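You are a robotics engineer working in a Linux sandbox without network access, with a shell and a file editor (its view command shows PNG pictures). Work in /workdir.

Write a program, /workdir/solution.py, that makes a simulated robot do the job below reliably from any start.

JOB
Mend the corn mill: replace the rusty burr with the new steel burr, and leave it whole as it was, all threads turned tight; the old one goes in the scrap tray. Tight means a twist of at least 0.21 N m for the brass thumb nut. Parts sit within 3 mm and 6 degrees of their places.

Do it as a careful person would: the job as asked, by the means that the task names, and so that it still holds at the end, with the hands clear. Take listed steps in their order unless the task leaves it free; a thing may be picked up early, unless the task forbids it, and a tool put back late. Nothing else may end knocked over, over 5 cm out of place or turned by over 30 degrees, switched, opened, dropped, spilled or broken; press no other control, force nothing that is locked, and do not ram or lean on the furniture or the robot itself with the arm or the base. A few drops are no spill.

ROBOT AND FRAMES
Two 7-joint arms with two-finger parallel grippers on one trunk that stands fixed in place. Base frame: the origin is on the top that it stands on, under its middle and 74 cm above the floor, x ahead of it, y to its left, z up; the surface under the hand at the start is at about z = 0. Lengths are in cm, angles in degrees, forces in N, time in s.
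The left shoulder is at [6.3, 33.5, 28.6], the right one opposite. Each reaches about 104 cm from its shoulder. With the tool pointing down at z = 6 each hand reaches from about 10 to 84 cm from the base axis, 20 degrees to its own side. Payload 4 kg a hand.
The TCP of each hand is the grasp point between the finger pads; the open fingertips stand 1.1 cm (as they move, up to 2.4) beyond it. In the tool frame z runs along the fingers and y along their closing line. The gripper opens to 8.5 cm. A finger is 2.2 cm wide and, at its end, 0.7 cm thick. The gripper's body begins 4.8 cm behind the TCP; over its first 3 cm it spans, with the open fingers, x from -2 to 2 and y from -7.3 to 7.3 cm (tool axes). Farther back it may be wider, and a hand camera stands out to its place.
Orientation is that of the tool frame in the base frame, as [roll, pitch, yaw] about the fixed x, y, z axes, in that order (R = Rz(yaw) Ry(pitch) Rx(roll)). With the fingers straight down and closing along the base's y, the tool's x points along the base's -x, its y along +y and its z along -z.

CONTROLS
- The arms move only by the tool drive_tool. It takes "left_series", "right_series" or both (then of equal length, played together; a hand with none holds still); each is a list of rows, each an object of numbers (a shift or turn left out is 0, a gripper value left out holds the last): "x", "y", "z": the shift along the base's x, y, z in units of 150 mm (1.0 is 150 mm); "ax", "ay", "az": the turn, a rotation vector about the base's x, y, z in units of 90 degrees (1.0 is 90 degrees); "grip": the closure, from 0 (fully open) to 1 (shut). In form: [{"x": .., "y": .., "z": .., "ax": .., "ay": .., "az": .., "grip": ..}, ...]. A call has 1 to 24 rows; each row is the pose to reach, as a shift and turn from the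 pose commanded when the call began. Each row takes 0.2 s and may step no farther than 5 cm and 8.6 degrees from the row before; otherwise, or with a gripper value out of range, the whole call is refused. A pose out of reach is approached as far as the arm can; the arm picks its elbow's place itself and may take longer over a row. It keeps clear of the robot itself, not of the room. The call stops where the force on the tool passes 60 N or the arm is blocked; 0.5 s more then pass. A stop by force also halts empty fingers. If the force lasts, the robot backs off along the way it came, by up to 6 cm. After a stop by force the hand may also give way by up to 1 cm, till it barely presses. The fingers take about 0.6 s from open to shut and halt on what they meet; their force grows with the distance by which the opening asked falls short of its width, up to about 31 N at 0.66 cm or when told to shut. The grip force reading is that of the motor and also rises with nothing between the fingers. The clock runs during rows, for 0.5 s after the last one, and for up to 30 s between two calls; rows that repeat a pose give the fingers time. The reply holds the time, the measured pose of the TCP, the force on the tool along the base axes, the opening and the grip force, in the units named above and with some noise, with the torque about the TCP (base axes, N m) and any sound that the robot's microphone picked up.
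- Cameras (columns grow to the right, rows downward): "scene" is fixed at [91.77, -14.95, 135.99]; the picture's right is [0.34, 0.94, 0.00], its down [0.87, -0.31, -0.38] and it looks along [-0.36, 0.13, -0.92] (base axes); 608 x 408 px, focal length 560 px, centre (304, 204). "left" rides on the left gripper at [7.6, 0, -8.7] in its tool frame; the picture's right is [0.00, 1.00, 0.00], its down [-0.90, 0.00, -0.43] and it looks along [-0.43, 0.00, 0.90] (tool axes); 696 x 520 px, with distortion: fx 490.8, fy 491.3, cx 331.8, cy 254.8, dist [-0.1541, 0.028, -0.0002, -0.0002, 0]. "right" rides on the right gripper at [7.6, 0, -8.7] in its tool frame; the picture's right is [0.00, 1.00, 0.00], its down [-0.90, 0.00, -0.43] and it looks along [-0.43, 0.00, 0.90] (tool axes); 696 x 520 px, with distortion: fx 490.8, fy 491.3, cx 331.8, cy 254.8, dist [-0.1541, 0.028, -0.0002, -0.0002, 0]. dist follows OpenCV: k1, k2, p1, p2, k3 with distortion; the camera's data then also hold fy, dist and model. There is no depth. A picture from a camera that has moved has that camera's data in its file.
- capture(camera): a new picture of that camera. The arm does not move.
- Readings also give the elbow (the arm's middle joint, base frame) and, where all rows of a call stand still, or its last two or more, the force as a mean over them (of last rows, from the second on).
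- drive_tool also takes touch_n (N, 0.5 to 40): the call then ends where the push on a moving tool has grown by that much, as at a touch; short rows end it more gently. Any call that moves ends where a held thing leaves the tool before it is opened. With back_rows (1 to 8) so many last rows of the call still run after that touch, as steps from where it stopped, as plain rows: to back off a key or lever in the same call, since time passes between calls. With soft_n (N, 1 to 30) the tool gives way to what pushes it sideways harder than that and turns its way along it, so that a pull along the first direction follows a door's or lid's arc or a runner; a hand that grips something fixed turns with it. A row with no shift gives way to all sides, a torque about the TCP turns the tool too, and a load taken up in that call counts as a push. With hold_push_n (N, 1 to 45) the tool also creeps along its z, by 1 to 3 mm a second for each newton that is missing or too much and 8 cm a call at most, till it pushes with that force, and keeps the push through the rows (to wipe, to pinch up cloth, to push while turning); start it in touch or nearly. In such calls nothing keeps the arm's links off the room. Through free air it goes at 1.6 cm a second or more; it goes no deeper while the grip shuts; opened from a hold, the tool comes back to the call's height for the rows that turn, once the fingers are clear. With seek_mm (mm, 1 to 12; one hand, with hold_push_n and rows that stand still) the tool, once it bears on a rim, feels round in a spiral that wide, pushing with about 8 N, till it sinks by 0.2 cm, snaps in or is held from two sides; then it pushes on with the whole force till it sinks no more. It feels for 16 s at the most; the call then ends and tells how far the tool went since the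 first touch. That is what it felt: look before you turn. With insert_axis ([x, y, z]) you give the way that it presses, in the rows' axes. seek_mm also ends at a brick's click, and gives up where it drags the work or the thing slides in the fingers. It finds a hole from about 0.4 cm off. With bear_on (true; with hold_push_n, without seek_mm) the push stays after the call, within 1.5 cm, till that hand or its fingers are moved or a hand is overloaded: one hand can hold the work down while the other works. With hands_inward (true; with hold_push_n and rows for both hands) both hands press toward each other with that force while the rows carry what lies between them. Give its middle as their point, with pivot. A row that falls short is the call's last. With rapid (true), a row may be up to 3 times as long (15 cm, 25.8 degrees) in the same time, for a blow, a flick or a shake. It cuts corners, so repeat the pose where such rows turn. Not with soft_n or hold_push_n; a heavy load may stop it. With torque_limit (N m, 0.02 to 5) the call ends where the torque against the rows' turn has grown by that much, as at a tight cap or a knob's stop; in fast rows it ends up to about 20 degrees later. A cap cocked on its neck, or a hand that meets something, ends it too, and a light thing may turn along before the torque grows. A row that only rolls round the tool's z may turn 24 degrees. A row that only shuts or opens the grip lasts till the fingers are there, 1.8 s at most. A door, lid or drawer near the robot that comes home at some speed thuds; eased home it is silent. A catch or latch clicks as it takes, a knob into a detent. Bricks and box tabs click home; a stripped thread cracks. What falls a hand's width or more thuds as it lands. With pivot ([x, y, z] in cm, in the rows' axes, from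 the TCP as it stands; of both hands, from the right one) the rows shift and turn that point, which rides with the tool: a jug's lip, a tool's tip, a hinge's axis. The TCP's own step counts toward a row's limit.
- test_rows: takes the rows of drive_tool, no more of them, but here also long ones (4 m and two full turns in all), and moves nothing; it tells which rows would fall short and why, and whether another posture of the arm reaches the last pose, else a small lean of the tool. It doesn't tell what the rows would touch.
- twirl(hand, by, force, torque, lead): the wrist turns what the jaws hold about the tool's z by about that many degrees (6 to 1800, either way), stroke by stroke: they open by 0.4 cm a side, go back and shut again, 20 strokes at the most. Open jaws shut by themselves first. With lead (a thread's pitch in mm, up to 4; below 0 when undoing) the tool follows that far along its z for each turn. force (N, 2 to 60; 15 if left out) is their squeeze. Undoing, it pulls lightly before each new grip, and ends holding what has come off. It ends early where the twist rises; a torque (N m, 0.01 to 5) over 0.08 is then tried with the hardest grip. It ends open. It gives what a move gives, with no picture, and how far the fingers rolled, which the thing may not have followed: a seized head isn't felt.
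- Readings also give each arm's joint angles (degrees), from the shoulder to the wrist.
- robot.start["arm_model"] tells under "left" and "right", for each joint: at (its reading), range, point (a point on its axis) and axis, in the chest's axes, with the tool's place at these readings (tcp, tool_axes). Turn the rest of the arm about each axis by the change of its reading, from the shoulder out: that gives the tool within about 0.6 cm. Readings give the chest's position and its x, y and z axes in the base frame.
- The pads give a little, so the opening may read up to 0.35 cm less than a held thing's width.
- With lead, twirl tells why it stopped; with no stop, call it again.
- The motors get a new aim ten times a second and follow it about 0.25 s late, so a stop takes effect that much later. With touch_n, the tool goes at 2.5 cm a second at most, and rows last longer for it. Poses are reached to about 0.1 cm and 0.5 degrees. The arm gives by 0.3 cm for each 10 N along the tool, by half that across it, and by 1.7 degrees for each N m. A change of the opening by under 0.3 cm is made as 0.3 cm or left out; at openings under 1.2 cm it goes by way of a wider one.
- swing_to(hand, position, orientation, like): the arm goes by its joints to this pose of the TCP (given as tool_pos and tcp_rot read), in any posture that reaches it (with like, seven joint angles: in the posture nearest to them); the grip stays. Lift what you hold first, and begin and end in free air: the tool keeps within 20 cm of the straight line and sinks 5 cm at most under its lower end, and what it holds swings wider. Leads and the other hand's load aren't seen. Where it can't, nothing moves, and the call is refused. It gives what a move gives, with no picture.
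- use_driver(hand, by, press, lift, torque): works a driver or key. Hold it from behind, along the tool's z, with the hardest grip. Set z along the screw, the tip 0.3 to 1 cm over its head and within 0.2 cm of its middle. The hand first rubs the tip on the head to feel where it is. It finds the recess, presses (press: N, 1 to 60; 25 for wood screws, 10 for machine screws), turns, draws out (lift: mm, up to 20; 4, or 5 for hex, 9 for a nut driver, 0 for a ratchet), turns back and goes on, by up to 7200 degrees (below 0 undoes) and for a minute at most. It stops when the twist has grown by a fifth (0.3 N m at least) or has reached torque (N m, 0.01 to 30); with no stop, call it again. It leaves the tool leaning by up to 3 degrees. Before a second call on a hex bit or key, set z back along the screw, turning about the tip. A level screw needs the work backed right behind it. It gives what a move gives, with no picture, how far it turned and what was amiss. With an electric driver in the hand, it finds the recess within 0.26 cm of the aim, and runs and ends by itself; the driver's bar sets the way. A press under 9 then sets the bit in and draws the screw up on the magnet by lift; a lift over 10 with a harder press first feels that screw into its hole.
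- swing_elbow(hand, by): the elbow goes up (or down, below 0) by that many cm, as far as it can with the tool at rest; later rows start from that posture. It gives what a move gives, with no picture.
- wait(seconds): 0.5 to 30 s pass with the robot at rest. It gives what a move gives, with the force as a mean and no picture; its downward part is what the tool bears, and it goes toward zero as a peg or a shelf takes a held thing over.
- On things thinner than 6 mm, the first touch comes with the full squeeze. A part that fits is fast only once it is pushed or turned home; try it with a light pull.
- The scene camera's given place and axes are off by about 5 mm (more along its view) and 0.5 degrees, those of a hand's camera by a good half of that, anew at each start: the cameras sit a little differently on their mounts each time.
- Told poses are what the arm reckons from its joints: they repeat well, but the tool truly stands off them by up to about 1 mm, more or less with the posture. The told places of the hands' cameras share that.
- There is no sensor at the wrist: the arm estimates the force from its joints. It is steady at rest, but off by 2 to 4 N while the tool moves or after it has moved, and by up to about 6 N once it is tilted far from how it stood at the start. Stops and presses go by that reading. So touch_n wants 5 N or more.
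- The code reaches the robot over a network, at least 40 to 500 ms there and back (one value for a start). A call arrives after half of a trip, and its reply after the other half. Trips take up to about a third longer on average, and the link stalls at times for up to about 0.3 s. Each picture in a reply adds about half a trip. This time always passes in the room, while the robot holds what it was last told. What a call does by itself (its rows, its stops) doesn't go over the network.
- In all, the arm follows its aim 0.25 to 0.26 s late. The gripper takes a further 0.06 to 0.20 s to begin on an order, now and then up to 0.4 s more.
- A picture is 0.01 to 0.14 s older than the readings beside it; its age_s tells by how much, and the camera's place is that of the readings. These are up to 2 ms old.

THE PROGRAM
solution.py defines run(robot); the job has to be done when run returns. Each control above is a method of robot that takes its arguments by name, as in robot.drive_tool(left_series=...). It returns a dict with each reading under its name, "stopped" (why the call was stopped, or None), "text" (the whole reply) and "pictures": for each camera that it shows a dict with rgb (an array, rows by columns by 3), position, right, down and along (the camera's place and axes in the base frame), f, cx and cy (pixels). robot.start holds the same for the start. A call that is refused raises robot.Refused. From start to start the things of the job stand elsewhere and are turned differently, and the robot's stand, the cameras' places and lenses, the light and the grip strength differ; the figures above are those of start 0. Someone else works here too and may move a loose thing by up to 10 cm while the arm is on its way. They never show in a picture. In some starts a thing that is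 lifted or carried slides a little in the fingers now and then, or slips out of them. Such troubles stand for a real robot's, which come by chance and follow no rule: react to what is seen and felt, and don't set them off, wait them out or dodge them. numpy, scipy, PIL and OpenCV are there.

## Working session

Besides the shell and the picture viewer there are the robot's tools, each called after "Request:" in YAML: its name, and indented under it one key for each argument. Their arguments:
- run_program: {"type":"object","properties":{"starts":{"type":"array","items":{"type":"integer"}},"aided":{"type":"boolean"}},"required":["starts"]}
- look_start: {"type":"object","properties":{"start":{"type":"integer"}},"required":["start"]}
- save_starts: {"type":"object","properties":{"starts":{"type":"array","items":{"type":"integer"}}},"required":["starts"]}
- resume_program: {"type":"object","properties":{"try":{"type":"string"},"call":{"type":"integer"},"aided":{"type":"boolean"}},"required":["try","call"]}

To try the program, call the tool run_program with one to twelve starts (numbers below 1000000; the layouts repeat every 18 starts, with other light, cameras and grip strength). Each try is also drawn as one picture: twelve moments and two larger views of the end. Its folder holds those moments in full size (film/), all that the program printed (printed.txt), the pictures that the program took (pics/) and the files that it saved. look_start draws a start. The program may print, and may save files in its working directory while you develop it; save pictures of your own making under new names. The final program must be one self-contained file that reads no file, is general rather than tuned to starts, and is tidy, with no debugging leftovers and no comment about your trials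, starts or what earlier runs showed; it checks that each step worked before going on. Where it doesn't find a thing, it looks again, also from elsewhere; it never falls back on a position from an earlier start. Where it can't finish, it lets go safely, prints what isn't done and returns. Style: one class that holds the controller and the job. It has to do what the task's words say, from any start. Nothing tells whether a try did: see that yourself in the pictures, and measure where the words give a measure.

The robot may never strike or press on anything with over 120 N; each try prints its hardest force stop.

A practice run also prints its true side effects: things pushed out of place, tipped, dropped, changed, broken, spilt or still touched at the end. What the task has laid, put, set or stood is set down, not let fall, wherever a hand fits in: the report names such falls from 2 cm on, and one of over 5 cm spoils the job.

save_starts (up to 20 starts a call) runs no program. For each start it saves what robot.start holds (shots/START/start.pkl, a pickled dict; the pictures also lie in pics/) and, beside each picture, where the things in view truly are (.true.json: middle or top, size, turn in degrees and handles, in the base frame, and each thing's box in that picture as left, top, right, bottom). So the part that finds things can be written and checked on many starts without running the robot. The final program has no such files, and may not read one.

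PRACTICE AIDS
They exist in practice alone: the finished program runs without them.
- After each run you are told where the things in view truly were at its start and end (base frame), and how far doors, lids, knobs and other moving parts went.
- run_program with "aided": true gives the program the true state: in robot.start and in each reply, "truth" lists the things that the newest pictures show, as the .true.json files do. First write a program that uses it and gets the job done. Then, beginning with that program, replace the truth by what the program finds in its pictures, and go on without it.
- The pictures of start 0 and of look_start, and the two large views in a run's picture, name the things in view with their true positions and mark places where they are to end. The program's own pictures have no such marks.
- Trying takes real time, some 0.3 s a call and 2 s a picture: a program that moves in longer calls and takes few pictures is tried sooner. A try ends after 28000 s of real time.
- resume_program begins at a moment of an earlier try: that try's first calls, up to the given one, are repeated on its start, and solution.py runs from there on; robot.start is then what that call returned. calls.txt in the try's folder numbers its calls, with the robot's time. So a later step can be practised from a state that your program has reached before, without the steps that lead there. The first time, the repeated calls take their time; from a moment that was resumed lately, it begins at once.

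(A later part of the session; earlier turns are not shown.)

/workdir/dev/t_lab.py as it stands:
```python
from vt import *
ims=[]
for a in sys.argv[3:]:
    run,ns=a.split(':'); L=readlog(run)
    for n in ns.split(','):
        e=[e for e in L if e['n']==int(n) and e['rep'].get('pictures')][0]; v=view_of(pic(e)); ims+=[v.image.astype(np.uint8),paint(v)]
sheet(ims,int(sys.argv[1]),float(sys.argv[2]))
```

```bash
cd /workdir && echo == 64; grep -B14 -m2 'not where it was' runs/019_start64/trace.txt | cut -c1-170 | tail -16; echo == 72; grep -B7 -m1 'does not sit right' runs/019_start72/trace.txt | cut -c1-190;  grep -B13 -m2 'did not close' runs/019_start72/trace.txt | cut -c1-190 | tail -14; echo == 67;  grep -B16 -A5 -m1 'has slipped' runs/019_start67/trace.txt | cut -c1-230; echo == 69;  grep -B9 -A2 -m1 'has slipped' runs/019_start69/trace.txt | cut -c1-230
```

```text
== 64
      fit nut [19.93 -28.78 1.50] yaw 17.3 tilt 90.0 e0.16 c1.00 NO ERR -6.71 -2.62 -1.80 yaw 0.0 true tilt 90
!!! Trouble: the nut is not where it was
122 t238 recover.move  [28.18 -26.13 16.96 | -7 -14.8 -0.1] F3 -0 0 Mz-0.11 w5.36 J62 59 -5 38 -8 91 -58 e50  
123 t240 lay_aside.set_right.where.look_down_on.travel.move:nut  [19.10 -19.37 28.00 | -41 20.0 0.0] F4 -1 -1 Mz-0.03 w8.44 J81 22 -4 87 18 57 -50 e68  
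124 PIC lay_aside.set_right.where.look_down_on:nut
      fit nut [19.57 -16.88 8.40] yaw 0.0 tilt 0.0 e0.23 c0.00 NO ERR -7.93 9.02 6.00 yaw 0.0 true tilt 90
      fit nut [-4.06 -16.08 3.50] yaw 0.0 tilt 0.0 e1.00 c0.00 NO ERR -31.56 9.82 1.10 yaw 0.0 true tilt 90
      fit nut [26.68 -26.10 1.50] yaw -6.4 tilt 90.0 e0.40 c1.00 ERR 0.08 -0.30 -1.80 yaw 0.0 true tilt 90
125 t246 lay_aside.set_right.where.glimpse.look_down_on.travel.move:nut  [22.63 -22.16 18.38 | -41 20.0 0.1] F1 -1 -0 Mz0.07 w8.44 J78 32 -2 90 20 44 -52 e64  
126 PIC lay_aside.set_right.where.glimpse.look_down_on:nut
      fit nut [26.55 -25.92 1.50] yaw -6.4 tilt 90.0 e0.46 c1.00 ERR -0.05 -0.12 -1.80 yaw 0.0 true tilt 90
127 t250 lay_aside.set_right.pinch_as_it_lies.reach_for.travel.move:nut  [28.15 -26.09 9.93 | -6 -15.3 0.0] F0 0 1 Mz-0.02 w5.36 J61 62 -7 44 -7 82 -57 e48  
128 PIC lay_aside.set_right.pinch_as_it_lies.reach_for.confirm:nut
      fit nut [25.55 -27.27 1.50] yaw -26.4 tilt 90.0 e0.26 c0.00 NO ERR -1.14 -1.77 -1.80 yaw 0.0 true tilt 90
      fit nut [19.90 -28.84 1.50] yaw 18.2 tilt 90.0 e0.16 c1.00 NO ERR -6.74 -2.66 -1.80 yaw 0.0 true tilt 90
!!! Trouble: the nut is not where it was
== 72
      fit nut [34.51 5.86 0.00] yaw 0.0 tilt 0.0 e0.90 c1.00 ERR 0.01 0.06 0.00 yaw 0.0 true tilt 0
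166 t335 run_nut_down.install.take.reach_for.move:nut  [34.48 5.84 4.86 | 180 -0.2 0.0] F-2 -1 2 Mz0.05 w4.32 J28 50 -43 98 43 50 90 e56  
167 t337 run_nut_down.install.take.reach_for.move:nut  [34.44 5.86 2.93 | 180 -0.2 0.0] F-0 -2 1 Mz0.12 w4.32 J29 52 -41 98 45 48 89 e55  
168 t339 run_nut_down.install.take.pinch.jaws:nut  [34.47 5.87 2.95 | 180 -0.2 0.0] F-0 -2 1 Mz0.1 w3.03 J29 52 -41 98 45 48 89 e55  
169 PIC run_nut_down.install.take.gauge:nut
      fit nut [34.43 5.86 0.09] yaw 0.0 tilt 0.0 e0.92 c0.31 NO ERR -0.07 0.06 0.09 yaw 0.0 true tilt 0
      fit nut [34.43 5.86 0.09] yaw 0.0 tilt 0.0 e0.93 c0.31 NO ERR -0.07 0.06 0.09 yaw 0.0 true tilt 0
!!! Trouble: the nut does not sit right in the fingers
265 PIC run_nut_down.set_right.pinch_as_it_lies.reach_into_hopper.look_down_on:nut
266 PIC run_nut_down.set_right.pinch_as_it_lies.reach_into_hopper.confirm:hopper
      fit hopper [23.60 -6.12 0.00] yaw 70.3 tilt 0.0 e0.84 c0.93 ERR 0.10 -0.02 0.05 yaw 0.3 true tilt 0
      fit nut [23.93 -8.90 3.50] yaw 0.0 tilt 0.0 e1.00 c1.73 ERR 0.23 0.00 -0.40 yaw 0.0 true tilt 88
267 t513 run_nut_down.set_right.pinch_as_it_lies.reach_into_hopper.travel.move:nut  [23.83 -8.31 12.69 | 97 -0.1 0.0] F-1 -1 3 Mz-0.03 w4.15 J40 18 -17 127 8 37 34 e69  
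268 PIC run_nut_down.set_right.pinch_as_it_lies.reach_into_hopper.confirm:hopper
      fit hopper [23.55 -6.11 0.00] yaw 70.2 tilt 0.0 e0.80 c0.89 ERR 0.05 -0.01 0.05 yaw 0.2 true tilt 0
269 t515 run_nut_down.set_right.pinch_as_it_lies.reach_into_hopper.move:nut  [23.82 -8.31 8.22 | 97 0.1 0.0] F-2 -2 2 Mz0.17 w4.11 J43 24 -14 130 13 27 30 e67  
270 t516 run_nut_down.set_right.pinch_as_it_lies.reach_into_hopper.jaws:nut  [23.84 -8.28 8.20 | 97 0.1 -0.1] F-2 -1 2 Mz0.16 w4.15 J43 24 -14 130 13 27 30 e67  
271 t518 run_nut_down.set_right.pinch_as_it_lies.reach_into_hopper.move:nut  [23.87 -8.23 6.22 | 97 0.1 -0.1] F-2 -0 1 Mz0.09 w4.11 J45 27 -12 131 14 23 28 e66 stopped in row 7 (right hand):
272 t520 run_nut_down.set_right.pinch_as_it_lies.reach_into_hopper.jaws:nut  [23.89 -8.24 6.21 | 97 0.1 -0.1] F-2 -1 1 Mz0.12 w3.43 J45 27 -12 131 14 23 28 e66  
273 t521 run_nut_down.set_right.pinch_as_it_lies.reach_into_hopper.move:nut  [23.85 -8.15 5.92 | 97 0.2 -0.3] F-1 1 4 Mz0.15 w3.43 J45 28 -12 132 15 22 28 e66  
274 t522 run_nut_down.set_right.pinch_as_it_lies.pinch.jaws:nut  [23.85 -8.27 5.81 | 97 -0.0 0.0] F-1 0 4 Mz0.13 w1.8 J45 28 -12 131 15 22 28 e66  
!!! Trouble: the fingers did not close on the nut
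== 67
      fit nut [26.91 -25.71 1.50] yaw 2.8 tilt 90.0 e0.47 c1.00 ERR -0.09 0.24 -0.10 yaw 0.0 true tilt 90
119 t263 lay_aside.set_right.awkward.where.glimpse.look_down_on.travel.move:nut  [29.37 -15.46 16.29 | -100 35.1 0.2] F1 -1 1 Mz-0.18 w8.52 J40 30 -12 110 -52 26 94 e65  
120 PIC lay_aside.set_right.awkward.where.glimpse.look_down_on:nut
      fit nut [26.94 -25.74 1.50] yaw 2.6 tilt 90.0 e0.52 c1.00 ERR -0.06 0.20 -0.10 yaw 0.0 true tilt 90
121 t270 lay_aside.set_right.pinch_as_it_lies.reach_for.travel.move:nut  [28.59 -25.67 10.02 | 2 -15.0 0.0] F0 -1 0 Mz0.0 w5.44 J77 63 44 51 -50 88 -45 e47  
122 PIC lay_aside.set_right.pinch_as_it_lies.reach_for.confirm:nut
      fit nut [26.91 -25.84 1.50] yaw 3.3 tilt 90.0 e0.64 c1.00 ERR -0.09 0.11 -0.10 yaw 0.0 true tilt 90
123 t272 lay_aside.set_right.pinch_as_it_lies.reach_for.move:nut  [28.58 -25.71 5.43 | 3 -14.7 0.1] F-0 0 -1 Mz-0.13 w4.44 J78 66 42 54 -51 83 -44 e45  
124 PIC lay_aside.set_right.pinch_as_it_lies.reach_for.confirm:nut
      fit nut [26.91 -25.82 1.50] yaw 3.2 tilt 90.0 e0.64 c1.00 ERR -0.09 0.13 -0.10 yaw 0.0 true tilt 90
125 t274 lay_aside.set_right.pinch_as_it_lies.reach_for.move:nut  [28.52 -25.69 4.95 | 3 -14.8 0.1] F-1 0 0 Mz0.0 w4.44 J78 66 42 54 -51 82 -44 e45  
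126 t276 lay_aside.set_right.pinch_as_it_lies.reach_for.move:nut  [28.55 -25.67 2.94 | 3 -14.7 0.1] F-0 -1 -1 Mz-0.19 w4.44 J78 68 43 54 -53 81 -43 e44  
127 t278 lay_aside.set_right.pinch_as_it_lies.pinch.jaws:nut  [28.55 -25.68 2.97 | 3 -14.7 0.1] F-0 -1 -1 Mz-0.15 w3.04 J78 68 43 54 -52 81 -43 e44  
128 t279 lay_aside.set_right.pinch_as_it_lies.lift.move:nut  [28.53 -25.67 5.96 | 3 -14.7 0.1] F-1 -0 -1 Mz-0.06 w3.04 J78 66 43 54 -51 84 -44 e46  
   SPOT nut 26 -28 0 90
129 t282 lay_aside.set_right.carry_aside._carry2.carry.travel.move:nut  [28.54 -25.64 25.06 | 3 -14.6 0.0] F0 -1 -0 Mz-0.1 w0.0 J73 57 44 33 -48 106 -57 e51 stopped in row 5 (left hand): the held thing left the tool; the commanded
!!! Trouble: the nut has slipped out of the fingers
130 t283 recover.jaws  [28.52 -25.66 25.09 | 3 -14.7 0.0] F0 -1 -0 Mz-0.16 w1.0 J73 57 44 33 -48 106 -57 e51  
131 t285 recover.move  [28.52 -25.60 31.30 | 3 -14.6 0.0] F-0 -0 0 Mz-0.21 w1.0 J65 59 27 10 -39 118 -69 e50  
!!! Trouble: the arm fell short
132 t288 lay_aside.set_right.where.look_down_on.travel.move:nut  [23.21 -16.42 38.82 | -71 20.1 0.0] F-0 -0 -0 Mz0.03 w8.52 J88 14 23 79 -8 68 7 e69  
133 PIC lay_aside.set_right.where.look_down_on:nut
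== 69
227 t439 run_nut_down.set_right.pinch_as_it_lies.reach_into_hopper.move:nut  [38.39 -13.16 8.19 | 36 -0.1 -0.2] F1 0 2 Mz0.11 w4.11 J51 31 27 118 -23 36 28 e65  
228 t440 run_nut_down.set_right.pinch_as_it_lies.reach_into_hopper.jaws:nut  [38.40 -13.15 8.24 | 36 0.1 -0.1] F1 0 2 Mz0.13 w4.11 J51 31 27 118 -23 36 28 e65  
229 t442 run_nut_down.set_right.pinch_as_it_lies.reach_into_hopper.move:nut  [38.53 -13.02 5.89 | 36 0.2 -0.2] F1 -1 6 Mz0.04 w4.11 J49 34 25 119 -25 32 29 e63  
230 t444 run_nut_down.set_right.pinch_as_it_lies.reach_into_hopper.jaws:nut  [38.45 -13.09 5.74 | 36 0.2 -0.2] F2 -0 3 Mz0.08 w3.37 J49 34 24 119 -25 32 30 e63  
231 t444 run_nut_down.set_right.pinch_as_it_lies.reach_into_hopper.move:nut  [38.42 -13.10 5.76 | 36 0.2 -0.2] F2 -0 4 Mz0.09 w3.41 J49 34 24 119 -25 32 30 e63  
232 t446 run_nut_down.set_right.pinch_as_it_lies.pinch.jaws:nut  [38.38 -13.14 5.77 | 36 0.1 -0.1] F1 -2 2 Mz0.1 w2.99 J49 34 24 119 -25 32 30 e63  
233 t447 run_nut_down.set_right.pinch_as_it_lies.lift.move:nut  [38.37 -13.04 8.77 | 36 0.2 -0.1] F0 -0 0 Mz0.1 w2.99 J51 30 27 118 -22 37 26 e65  
   SPOT nut 66 -18 0 0
234 t448 run_nut_down.set_right.carry_aside._carry2.carry.travel.move:nut  [38.62 -13.13 11.16 | 36 0.3 -0.2] F0 0 -0 Mz0.06 w0.0 J52 27 29 116 -19 41 24 e66 stopped in row 2 (right hand): the held thing left the tool; the command
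!!! Trouble: the nut has slipped out of the fingers
235 t450 recover.jaws  [38.62 -13.13 11.14 | 36 0.2 -0.2] F0 0 0 Mz0.06 w0.99 J52 27 29 116 -19 41 24 e66  
236 t451 recover.move  [38.57 -13.15 18.15 | 36 0.3 -0.2] F-0 0 1 Mz0.12 w0.99 J56 20 32 111 -13 53 18 e68  
```

```bash
cd /workdir && grep -E 'hopper|SPOT' runs/019_start64/trace.txt | cut -c1-170 | head -40; grep -E 'fit nut' runs/019_start64/trace.txt | sed -n 12,24p | cut -c1-120; cd dev; python t_lab.py 4 0.66 019_start72:165,169 019_start64:102,104 2>&1 | tail -1
```

```text
   SPOT hopper -4 -16 0 90
   SPOT crank 28 -4 0 90
   SPOT nut 28 -26 0 90
   SPOT hopper -4 -16 0 90
   SPOT crank 28 -4 0 90
   SPOT nut 28 -26 0 90
79 t177 lay_aside.set_right.free_nut.lay_aside.take.reach_for.travel.move:hopper  [16.94 -17.00 21.06 | -158 -0.1 0.0] F4 -2 -0 Mz0.04 w5.05 J90 32 20 82 -11 68 90 e64  
80 PIC lay_aside.set_right.free_nut.lay_aside.take.reach_for.confirm:hopper
      fit hopper [16.95 -16.99 6.20] yaw 90.3 tilt 0.0 e0.76 c0.82 ERR -0.15 0.01 0.05 yaw 0.3 true tilt 0
81 t179 lay_aside.set_right.free_nut.lay_aside.take.reach_for.move:hopper  [16.93 -16.92 16.48 | -158 -0.0 0.0] F1 0 1 Mz-0.12 w4.03 J89 35 19 86 -12 61 90 e63  
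82 PIC lay_aside.set_right.free_nut.lay_aside.take.reach_for.confirm:hopper
      fit hopper [16.95 -16.99 6.20] yaw 90.4 tilt 0.0 e0.70 c0.82 ERR -0.15 0.01 0.05 yaw 0.4 true tilt 0
83 t181 lay_aside.set_right.free_nut.lay_aside.take.reach_for.move:hopper  [16.97 -16.95 16.02 | -158 -0.0 0.0] F3 -1 1 Mz0.06 w4.03 J89 36 18 86 -12 60 90 e63  
84 t182 lay_aside.set_right.free_nut.lay_aside.take.reach_for.move:hopper  [17.00 -16.94 14.01 | -158 -0.1 0.0] F2 -2 1 Mz0.08 w4.03 J89 37 19 88 -13 57 91 e62  
85 t183 lay_aside.set_right.free_nut.lay_aside.take.pinch.jaws:hopper  [17.00 -17.01 14.03 | -157 -0.0 0.2] F2 -3 0 Mz0.08 w2.39 J89 37 19 88 -14 57 91 e62  
86 PIC lay_aside.set_right.free_nut.lay_aside.take.gauge:hopper
      fit hopper [16.96 -16.89 6.02] yaw 90.6 tilt 0.0 e0.62 c0.70 ERR -0.04 0.01 -0.13 yaw 0.6 true tilt 0
87 t187 lay_aside.set_right.free_nut.lay_aside.take.lift.move:hopper  [16.94 -16.97 26.91 | -157 -0.1 0.0] F1 -1 -3 Mz0.01 w2.39 J90 30 20 75 -10 77 88 e65  
88 t189 lay_aside.set_right.free_nut.lay_aside.carry_aside._carry2.carry.travel.move:hopper  [-4.04 -16.11 11.52 | -158 0.4 0.1] F2 0 -1 Mz-0.01 w2.39 J108 37 11 92 -9 52
89 PIC lay_aside.set_right.free_nut.lay_aside.set_down.gauge:hopper
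      fit hopper [-4.08 -16.00 3.50] yaw 90.2 tilt 0.4 e0.71 c0.74 ERR -0.08 0.10 -0.15 yaw 0.2 true tilt 0
90 t191 lay_aside.set_right.free_nut.lay_aside.set_down.move:hopper  [-4.07 -16.14 10.97 | -158 0.3 0.0] F2 -1 -1 Mz0.02 w2.39 J108 38 11 92 -9 51 64 e62  
91 t193 lay_aside.set_right.free_nut.lay_aside.set_down.lower.move:hopper  [-4.08 -16.14 7.83 | -158 0.4 0.1] F1 0 3 Mz0.02 w2.39 J106 41 8 94 -8 46 64 e60  
92 PIC lay_aside.set_right.free_nut.lay_aside.set_down.lower.gauge:hopper
      fit hopper [-4.17 -16.06 -0.16] yaw 89.1 tilt 0.4 e0.67 c0.74 ERR -0.07 0.04 -0.11 yaw 0.1 true tilt 0
93 t195 lay_aside.set_right.free_nut.lay_aside.set_down.let_go.jaws:hopper  [-4.06 -16.11 7.70 | -158 -0.1 0.0] F1 -1 1 Mz0.06 w3.95 J107 41 9 93 -8 46 63 e60  
94 t196 lay_aside.set_right.free_nut.lay_aside.set_down.let_go.move:hopper  [-4.03 -16.08 14.74 | -158 0.2 0.3] F-0 -1 -1 Mz0.07 w3.95 J107 34 8 90 -6 56 62 e63  
95 PIC lay_aside.set_right.free_nut.lay_aside.set_down.let_go.confirm:hopper
      fit hopper [-4.17 -16.09 0.00] yaw 89.5 tilt 0.0 e0.68 c0.81 ERR -0.17 0.01 0.05 yaw 0.5 true tilt 0
96 t198 lay_aside.set_right.free_nut.look_down_on.travel.move:hopper  [-2.40 -14.16 32.91 | -132 5.3 0.2] F2 -2 0 Mz-0.03 w8.47 J108 20 14 79 -8 78 39 e68  
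97 PIC lay_aside.set_right.free_nut.look_down_on:hopper
98 t200 lay_aside.set_right.pinch_as_it_lies.reach_into_hopper.look_down_on.travel.move:nut  [9.73 -6.98 27.74 | -147 35.3 0.1] F1 -1 -1 Mz-0.27 w8.47 J52 12 -7 110 -39 6
99 PIC lay_aside.set_right.pinch_as_it_lies.reach_into_hopper.look_down_on:nut
    test lay_aside.set_right.pinch_as_it_lies.reach_into_hopper.look_down_on.travel.way_over.reachable:nut left hand would fall short: row 1, 2 (row 1: the arm would meet
    test lay_aside.set_right.pinch_as_it_lies.reach_into_hopper.look_down_on.travel.way_over.reachable:nut left hand would fall short: row 1, 2 (row 1: the arm would meet
    test lay_aside.set_right.pinch_as_it_lies.reach_into_hopper.look_down_on.travel.way_over.reachable:nut left hand would fall short: row 2 (row 2: the arm would meet th
100 t205 lay_aside.set_right.pinch_as_it_lies.reach_into_hopper.look_down_on.travel.move:nut  [-5.52 -13.99 32.87 | -57 5.2 0.2] F2 0 -0 Mz0.08 w8.47 J118 22 17 76 -3 79 
101 PIC lay_aside.set_right.pinch_as_it_lies.reach_into_hopper.look_down_on:nut
102 PIC lay_aside.set_right.pinch_as_it_lies.reach_into_hopper.confirm:hopper
      fit hopper [-4.14 -16.08 0.00] yaw 89.5 tilt 0.0 e0.88 c0.93 ERR -0.14 0.02 0.05 yaw 0.5 true tilt 0
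      fit nut [26.56 -25.93 1.50] yaw -6.5 tilt 90.0 e0.44 c1.00 ERR -0.05 -0.13 -1.80 yaw 0.0 true tilt 90
      fit nut [25.35 -27.45 1.50] yaw -30.9 tilt 90.0 e0.27 c0.00 NO ERR -1.38 -2.02 -1.80 yaw 0.0 true tilt 90
      fit nut [19.93 -28.78 1.50] yaw 17.3 tilt 90.0 e0.16 c1.00 NO ERR -6.71 -2.62 -1.80 yaw 0.0 true tilt 90
      fit nut [19.57 -16.88 8.40] yaw 0.0 tilt 0.0 e0.23 c0.00 NO ERR -7.93 9.02 6.00 yaw 0.0 true tilt 90
      fit nut [-4.06 -16.08 3.50] yaw 0.0 tilt 0.0 e1.00 c0.00 NO ERR -31.56 9.82 1.10 yaw 0.0 true tilt 90
      fit nut [26.68 -26.10 1.50] yaw -6.4 tilt 90.0 e0.40 c1.00 ERR 0.08 -0.30 -1.80 yaw 0.0 true tilt 90
      fit nut [26.55 -25.92 1.50] yaw -6.4 tilt 90.0 e0.46 c1.00 ERR -0.05 -0.12 -1.80 yaw 0.0 true tilt 90
      fit nut [25.55 -27.27 1.50] yaw -26.4 tilt 90.0 e0.26 c0.00 NO ERR -1.14 -1.77 -1.80 yaw 0.0 true tilt 90
      fit nut [19.90 -28.84 1.50] yaw 18.2 tilt 90.0 e0.16 c1.00 NO ERR -6.74 -2.66 -1.80 yaw 0.0 true tilt 90
      fit nut [19.61 -16.83 8.40] yaw 0.0 tilt 0.0 e0.21 c0.00 NO ERR -7.89 9.07 6.00 yaw 0.0 true tilt 90
      fit nut [-4.06 -16.08 3.50] yaw 0.0 tilt 0.0 e1.00 c0.00 NO ERR -31.56 9.82 1.10 yaw 0.0 true tilt 90
      fit nut [26.74 -26.00 1.50] yaw -7.2 tilt 90.0 e0.39 c1.00 ERR 0.13 -0.21 -1.80 yaw 0.0 true tilt 90
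      fit nut [26.50 -25.96 1.50] yaw -6.0 tilt 90.0 e0.47 c1.00 ERR -0.10 -0.15 -1.80 yaw 0.0 true tilt 90
```

```bash
cd /workdir && grep -A45 '^102 PIC' runs/019_start64/trace.txt | grep -v 'test lay' | cut -c1-220 | head -30; cd dev; python t_lab.py 4 0.66 019_start72:165,169
```

```text
102 PIC lay_aside.set_right.pinch_as_it_lies.reach_into_hopper.confirm:hopper
      fit hopper [-4.14 -16.08 0.00] yaw 89.5 tilt 0.0 e0.88 c0.93 ERR -0.14 0.02 0.05 yaw 0.5 true tilt 0
      fit nut [-5.84 -15.88 3.50] yaw 0.0 tilt 0.0 e1.00 c1.80 ERR 0.36 0.12 1.10 yaw 0.0 true tilt 90
103 t208 lay_aside.set_right.pinch_as_it_lies.reach_into_hopper.travel.move:nut  [-5.61 -15.95 12.67 | -7 0.1 0.2] F1 -0 0 Mz0.01 w4.1 J107 37 6 90 -4 54 -93 e62  
104 PIC lay_aside.set_right.pinch_as_it_lies.reach_into_hopper.confirm:hopper
      fit hopper [-4.06 -16.08 0.00] yaw 89.2 tilt 0.0 e0.72 c1.00 ERR -0.06 0.02 0.05 yaw 0.2 true tilt 0
105 t210 lay_aside.set_right.pinch_as_it_lies.reach_into_hopper.move:nut  [-5.64 -15.92 8.24 | -7 -0.0 0.1] F3 1 1 Mz0.04 w4.1 J104 40 2 92 -1 47 -95 e61  
106 t211 lay_aside.set_right.pinch_as_it_lies.reach_into_hopper.jaws:nut  [-5.61 -15.89 8.25 | -7 -0.0 0.0] F3 0 1 Mz0.0 w4.1 J104 40 2 93 -1 47 -95 e61  
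107 t213 lay_aside.set_right.pinch_as_it_lies.reach_into_hopper.move:nut  [-5.64 -15.93 5.75 | -7 -0.0 0.0] F2 -2 2 Mz0.0 w4.1 J103 43 0 94 0 44 -96 e59  
108 t214 lay_aside.set_right.pinch_as_it_lies.reach_into_hopper.jaws:nut  [-5.64 -15.91 5.73 | -7 -0.0 0.1] F1 -1 1 Mz0.01 w3.38 J103 43 0 94 0 44 -96 e59  
109 t215 lay_aside.set_right.pinch_as_it_lies.reach_into_hopper.move:nut  [-5.64 -15.91 5.72 | -7 -0.0 0.0] F1 -1 1 Mz0.01 w3.38 J103 43 0 94 0 44 -96 e59  
110 t216 lay_aside.set_right.pinch_as_it_lies.pinch.jaws:nut  [-5.65 -15.92 5.75 | -7 -0.0 0.1] F1 -1 1 Mz-0.11 w3.0 J103 43 0 94 0 44 -96 e59  
111 t217 lay_aside.set_right.pinch_as_it_lies.lift.move:nut  [-5.63 -15.82 8.70 | -7 -0.0 0.1] F2 0 -3 Mz0.05 w3.0 J103 40 0 92 -0 48 -96 e61  
   SPOT nut 28 -26 0 90
112 t222 lay_aside.set_right.carry_aside._carry2.carry.travel.move:nut  [28.16 -26.04 5.74 | -7 -0.0 0.0] F1 1 0 Mz-0.05 w3.0 J70 57 1 61 -1 62 -62 e51  
113 t223 lay_aside.set_right.move:nut  [28.15 -26.04 5.75 | -7 0.1 0.1] F2 0 -1 Mz0.03 w3.0 J70 57 1 61 -1 62 -62 e51 stopped in row 2 (left hand): the force on the tool changed by as much as was asked; the commanded pos
114 t224 lay_aside.set_right.jaws:nut  [28.16 -26.05 5.79 | -7 0.1 0.0] F3 0 1 Mz-0.1 w4.41 J70 57 1 61 -1 62 -62 e51  
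115 t225 lay_aside.set_right.move:nut  [28.17 -26.09 13.87 | -7 0.1 0.0] F2 -2 -1 Mz0.01 w4.41 J70 52 2 56 -1 72 -62 e54  
116 t227 lay_aside.set_right.awkward.where.look_down_on.travel.move:nut  [20.31 -19.55 29.03 | -40 20.1 0.1] F3 -1 0 Mz0.02 w8.44 J82 23 -1 85 16 59 -49 e67  
117 PIC lay_aside.set_right.awkward.where.look_down_on:nut
      fit nut [19.63 -17.00 8.40] yaw 0.0 tilt 0.0 e0.28 c0.00 NO ERR -7.87 8.90 6.00 yaw 0.0 true tilt 90
      fit nut [-4.06 -16.08 3.50] yaw 0.0 tilt 0.0 e1.00 c0.00 NO ERR -31.56 9.82 1.10 yaw 0.0 true tilt 90
      fit nut [26.65 -26.00 1.50] yaw -6.1 tilt 90.0 e0.42 c1.00 ERR 0.05 -0.20 -1.80 yaw 0.0 true tilt 90
118 t232 lay_aside.set_right.awkward.where.glimpse.look_down_on.travel.move:nut  [22.56 -22.10 18.42 | -41 20.2 0.2] F2 0 0 Mz-0.02 w8.44 J80 32 0 90 19 44 -51 e64  
119 PIC lay_aside.set_right.awkward.where.glimpse.look_down_on:nut
      fit nut [26.56 -25.93 1.50] yaw -6.5 tilt 90.0 e0.44 c1.00 ERR -0.05 -0.13 -1.80 yaw 0.0 true tilt 90
120 t236 lay_aside.set_right.pinch_as_it_lies.reach_for.travel.move:nut  [28.08 -26.13 9.98 | -7 -15.0 0.0] F1 -2 1 Mz-0.28 w5.36 J62 62 -5 44 -8 82 -56 e48  
121 PIC lay_aside.set_right.pinch_as_it_lies.reach_for.confirm:nut
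      fit nut [25.35 -27.45 1.50] yaw -30.9 tilt 90.0 e0.27 c0.00 NO ERR -1.38 -2.02 -1.80 yaw 0.0 true tilt 90
      fit nut [19.93 -28.78 1.50] yaw 17.3 tilt 90.0 e0.16 c1.00 NO ERR -6.71 -2.62 -1.80 yaw 0.0 true tilt 90
```

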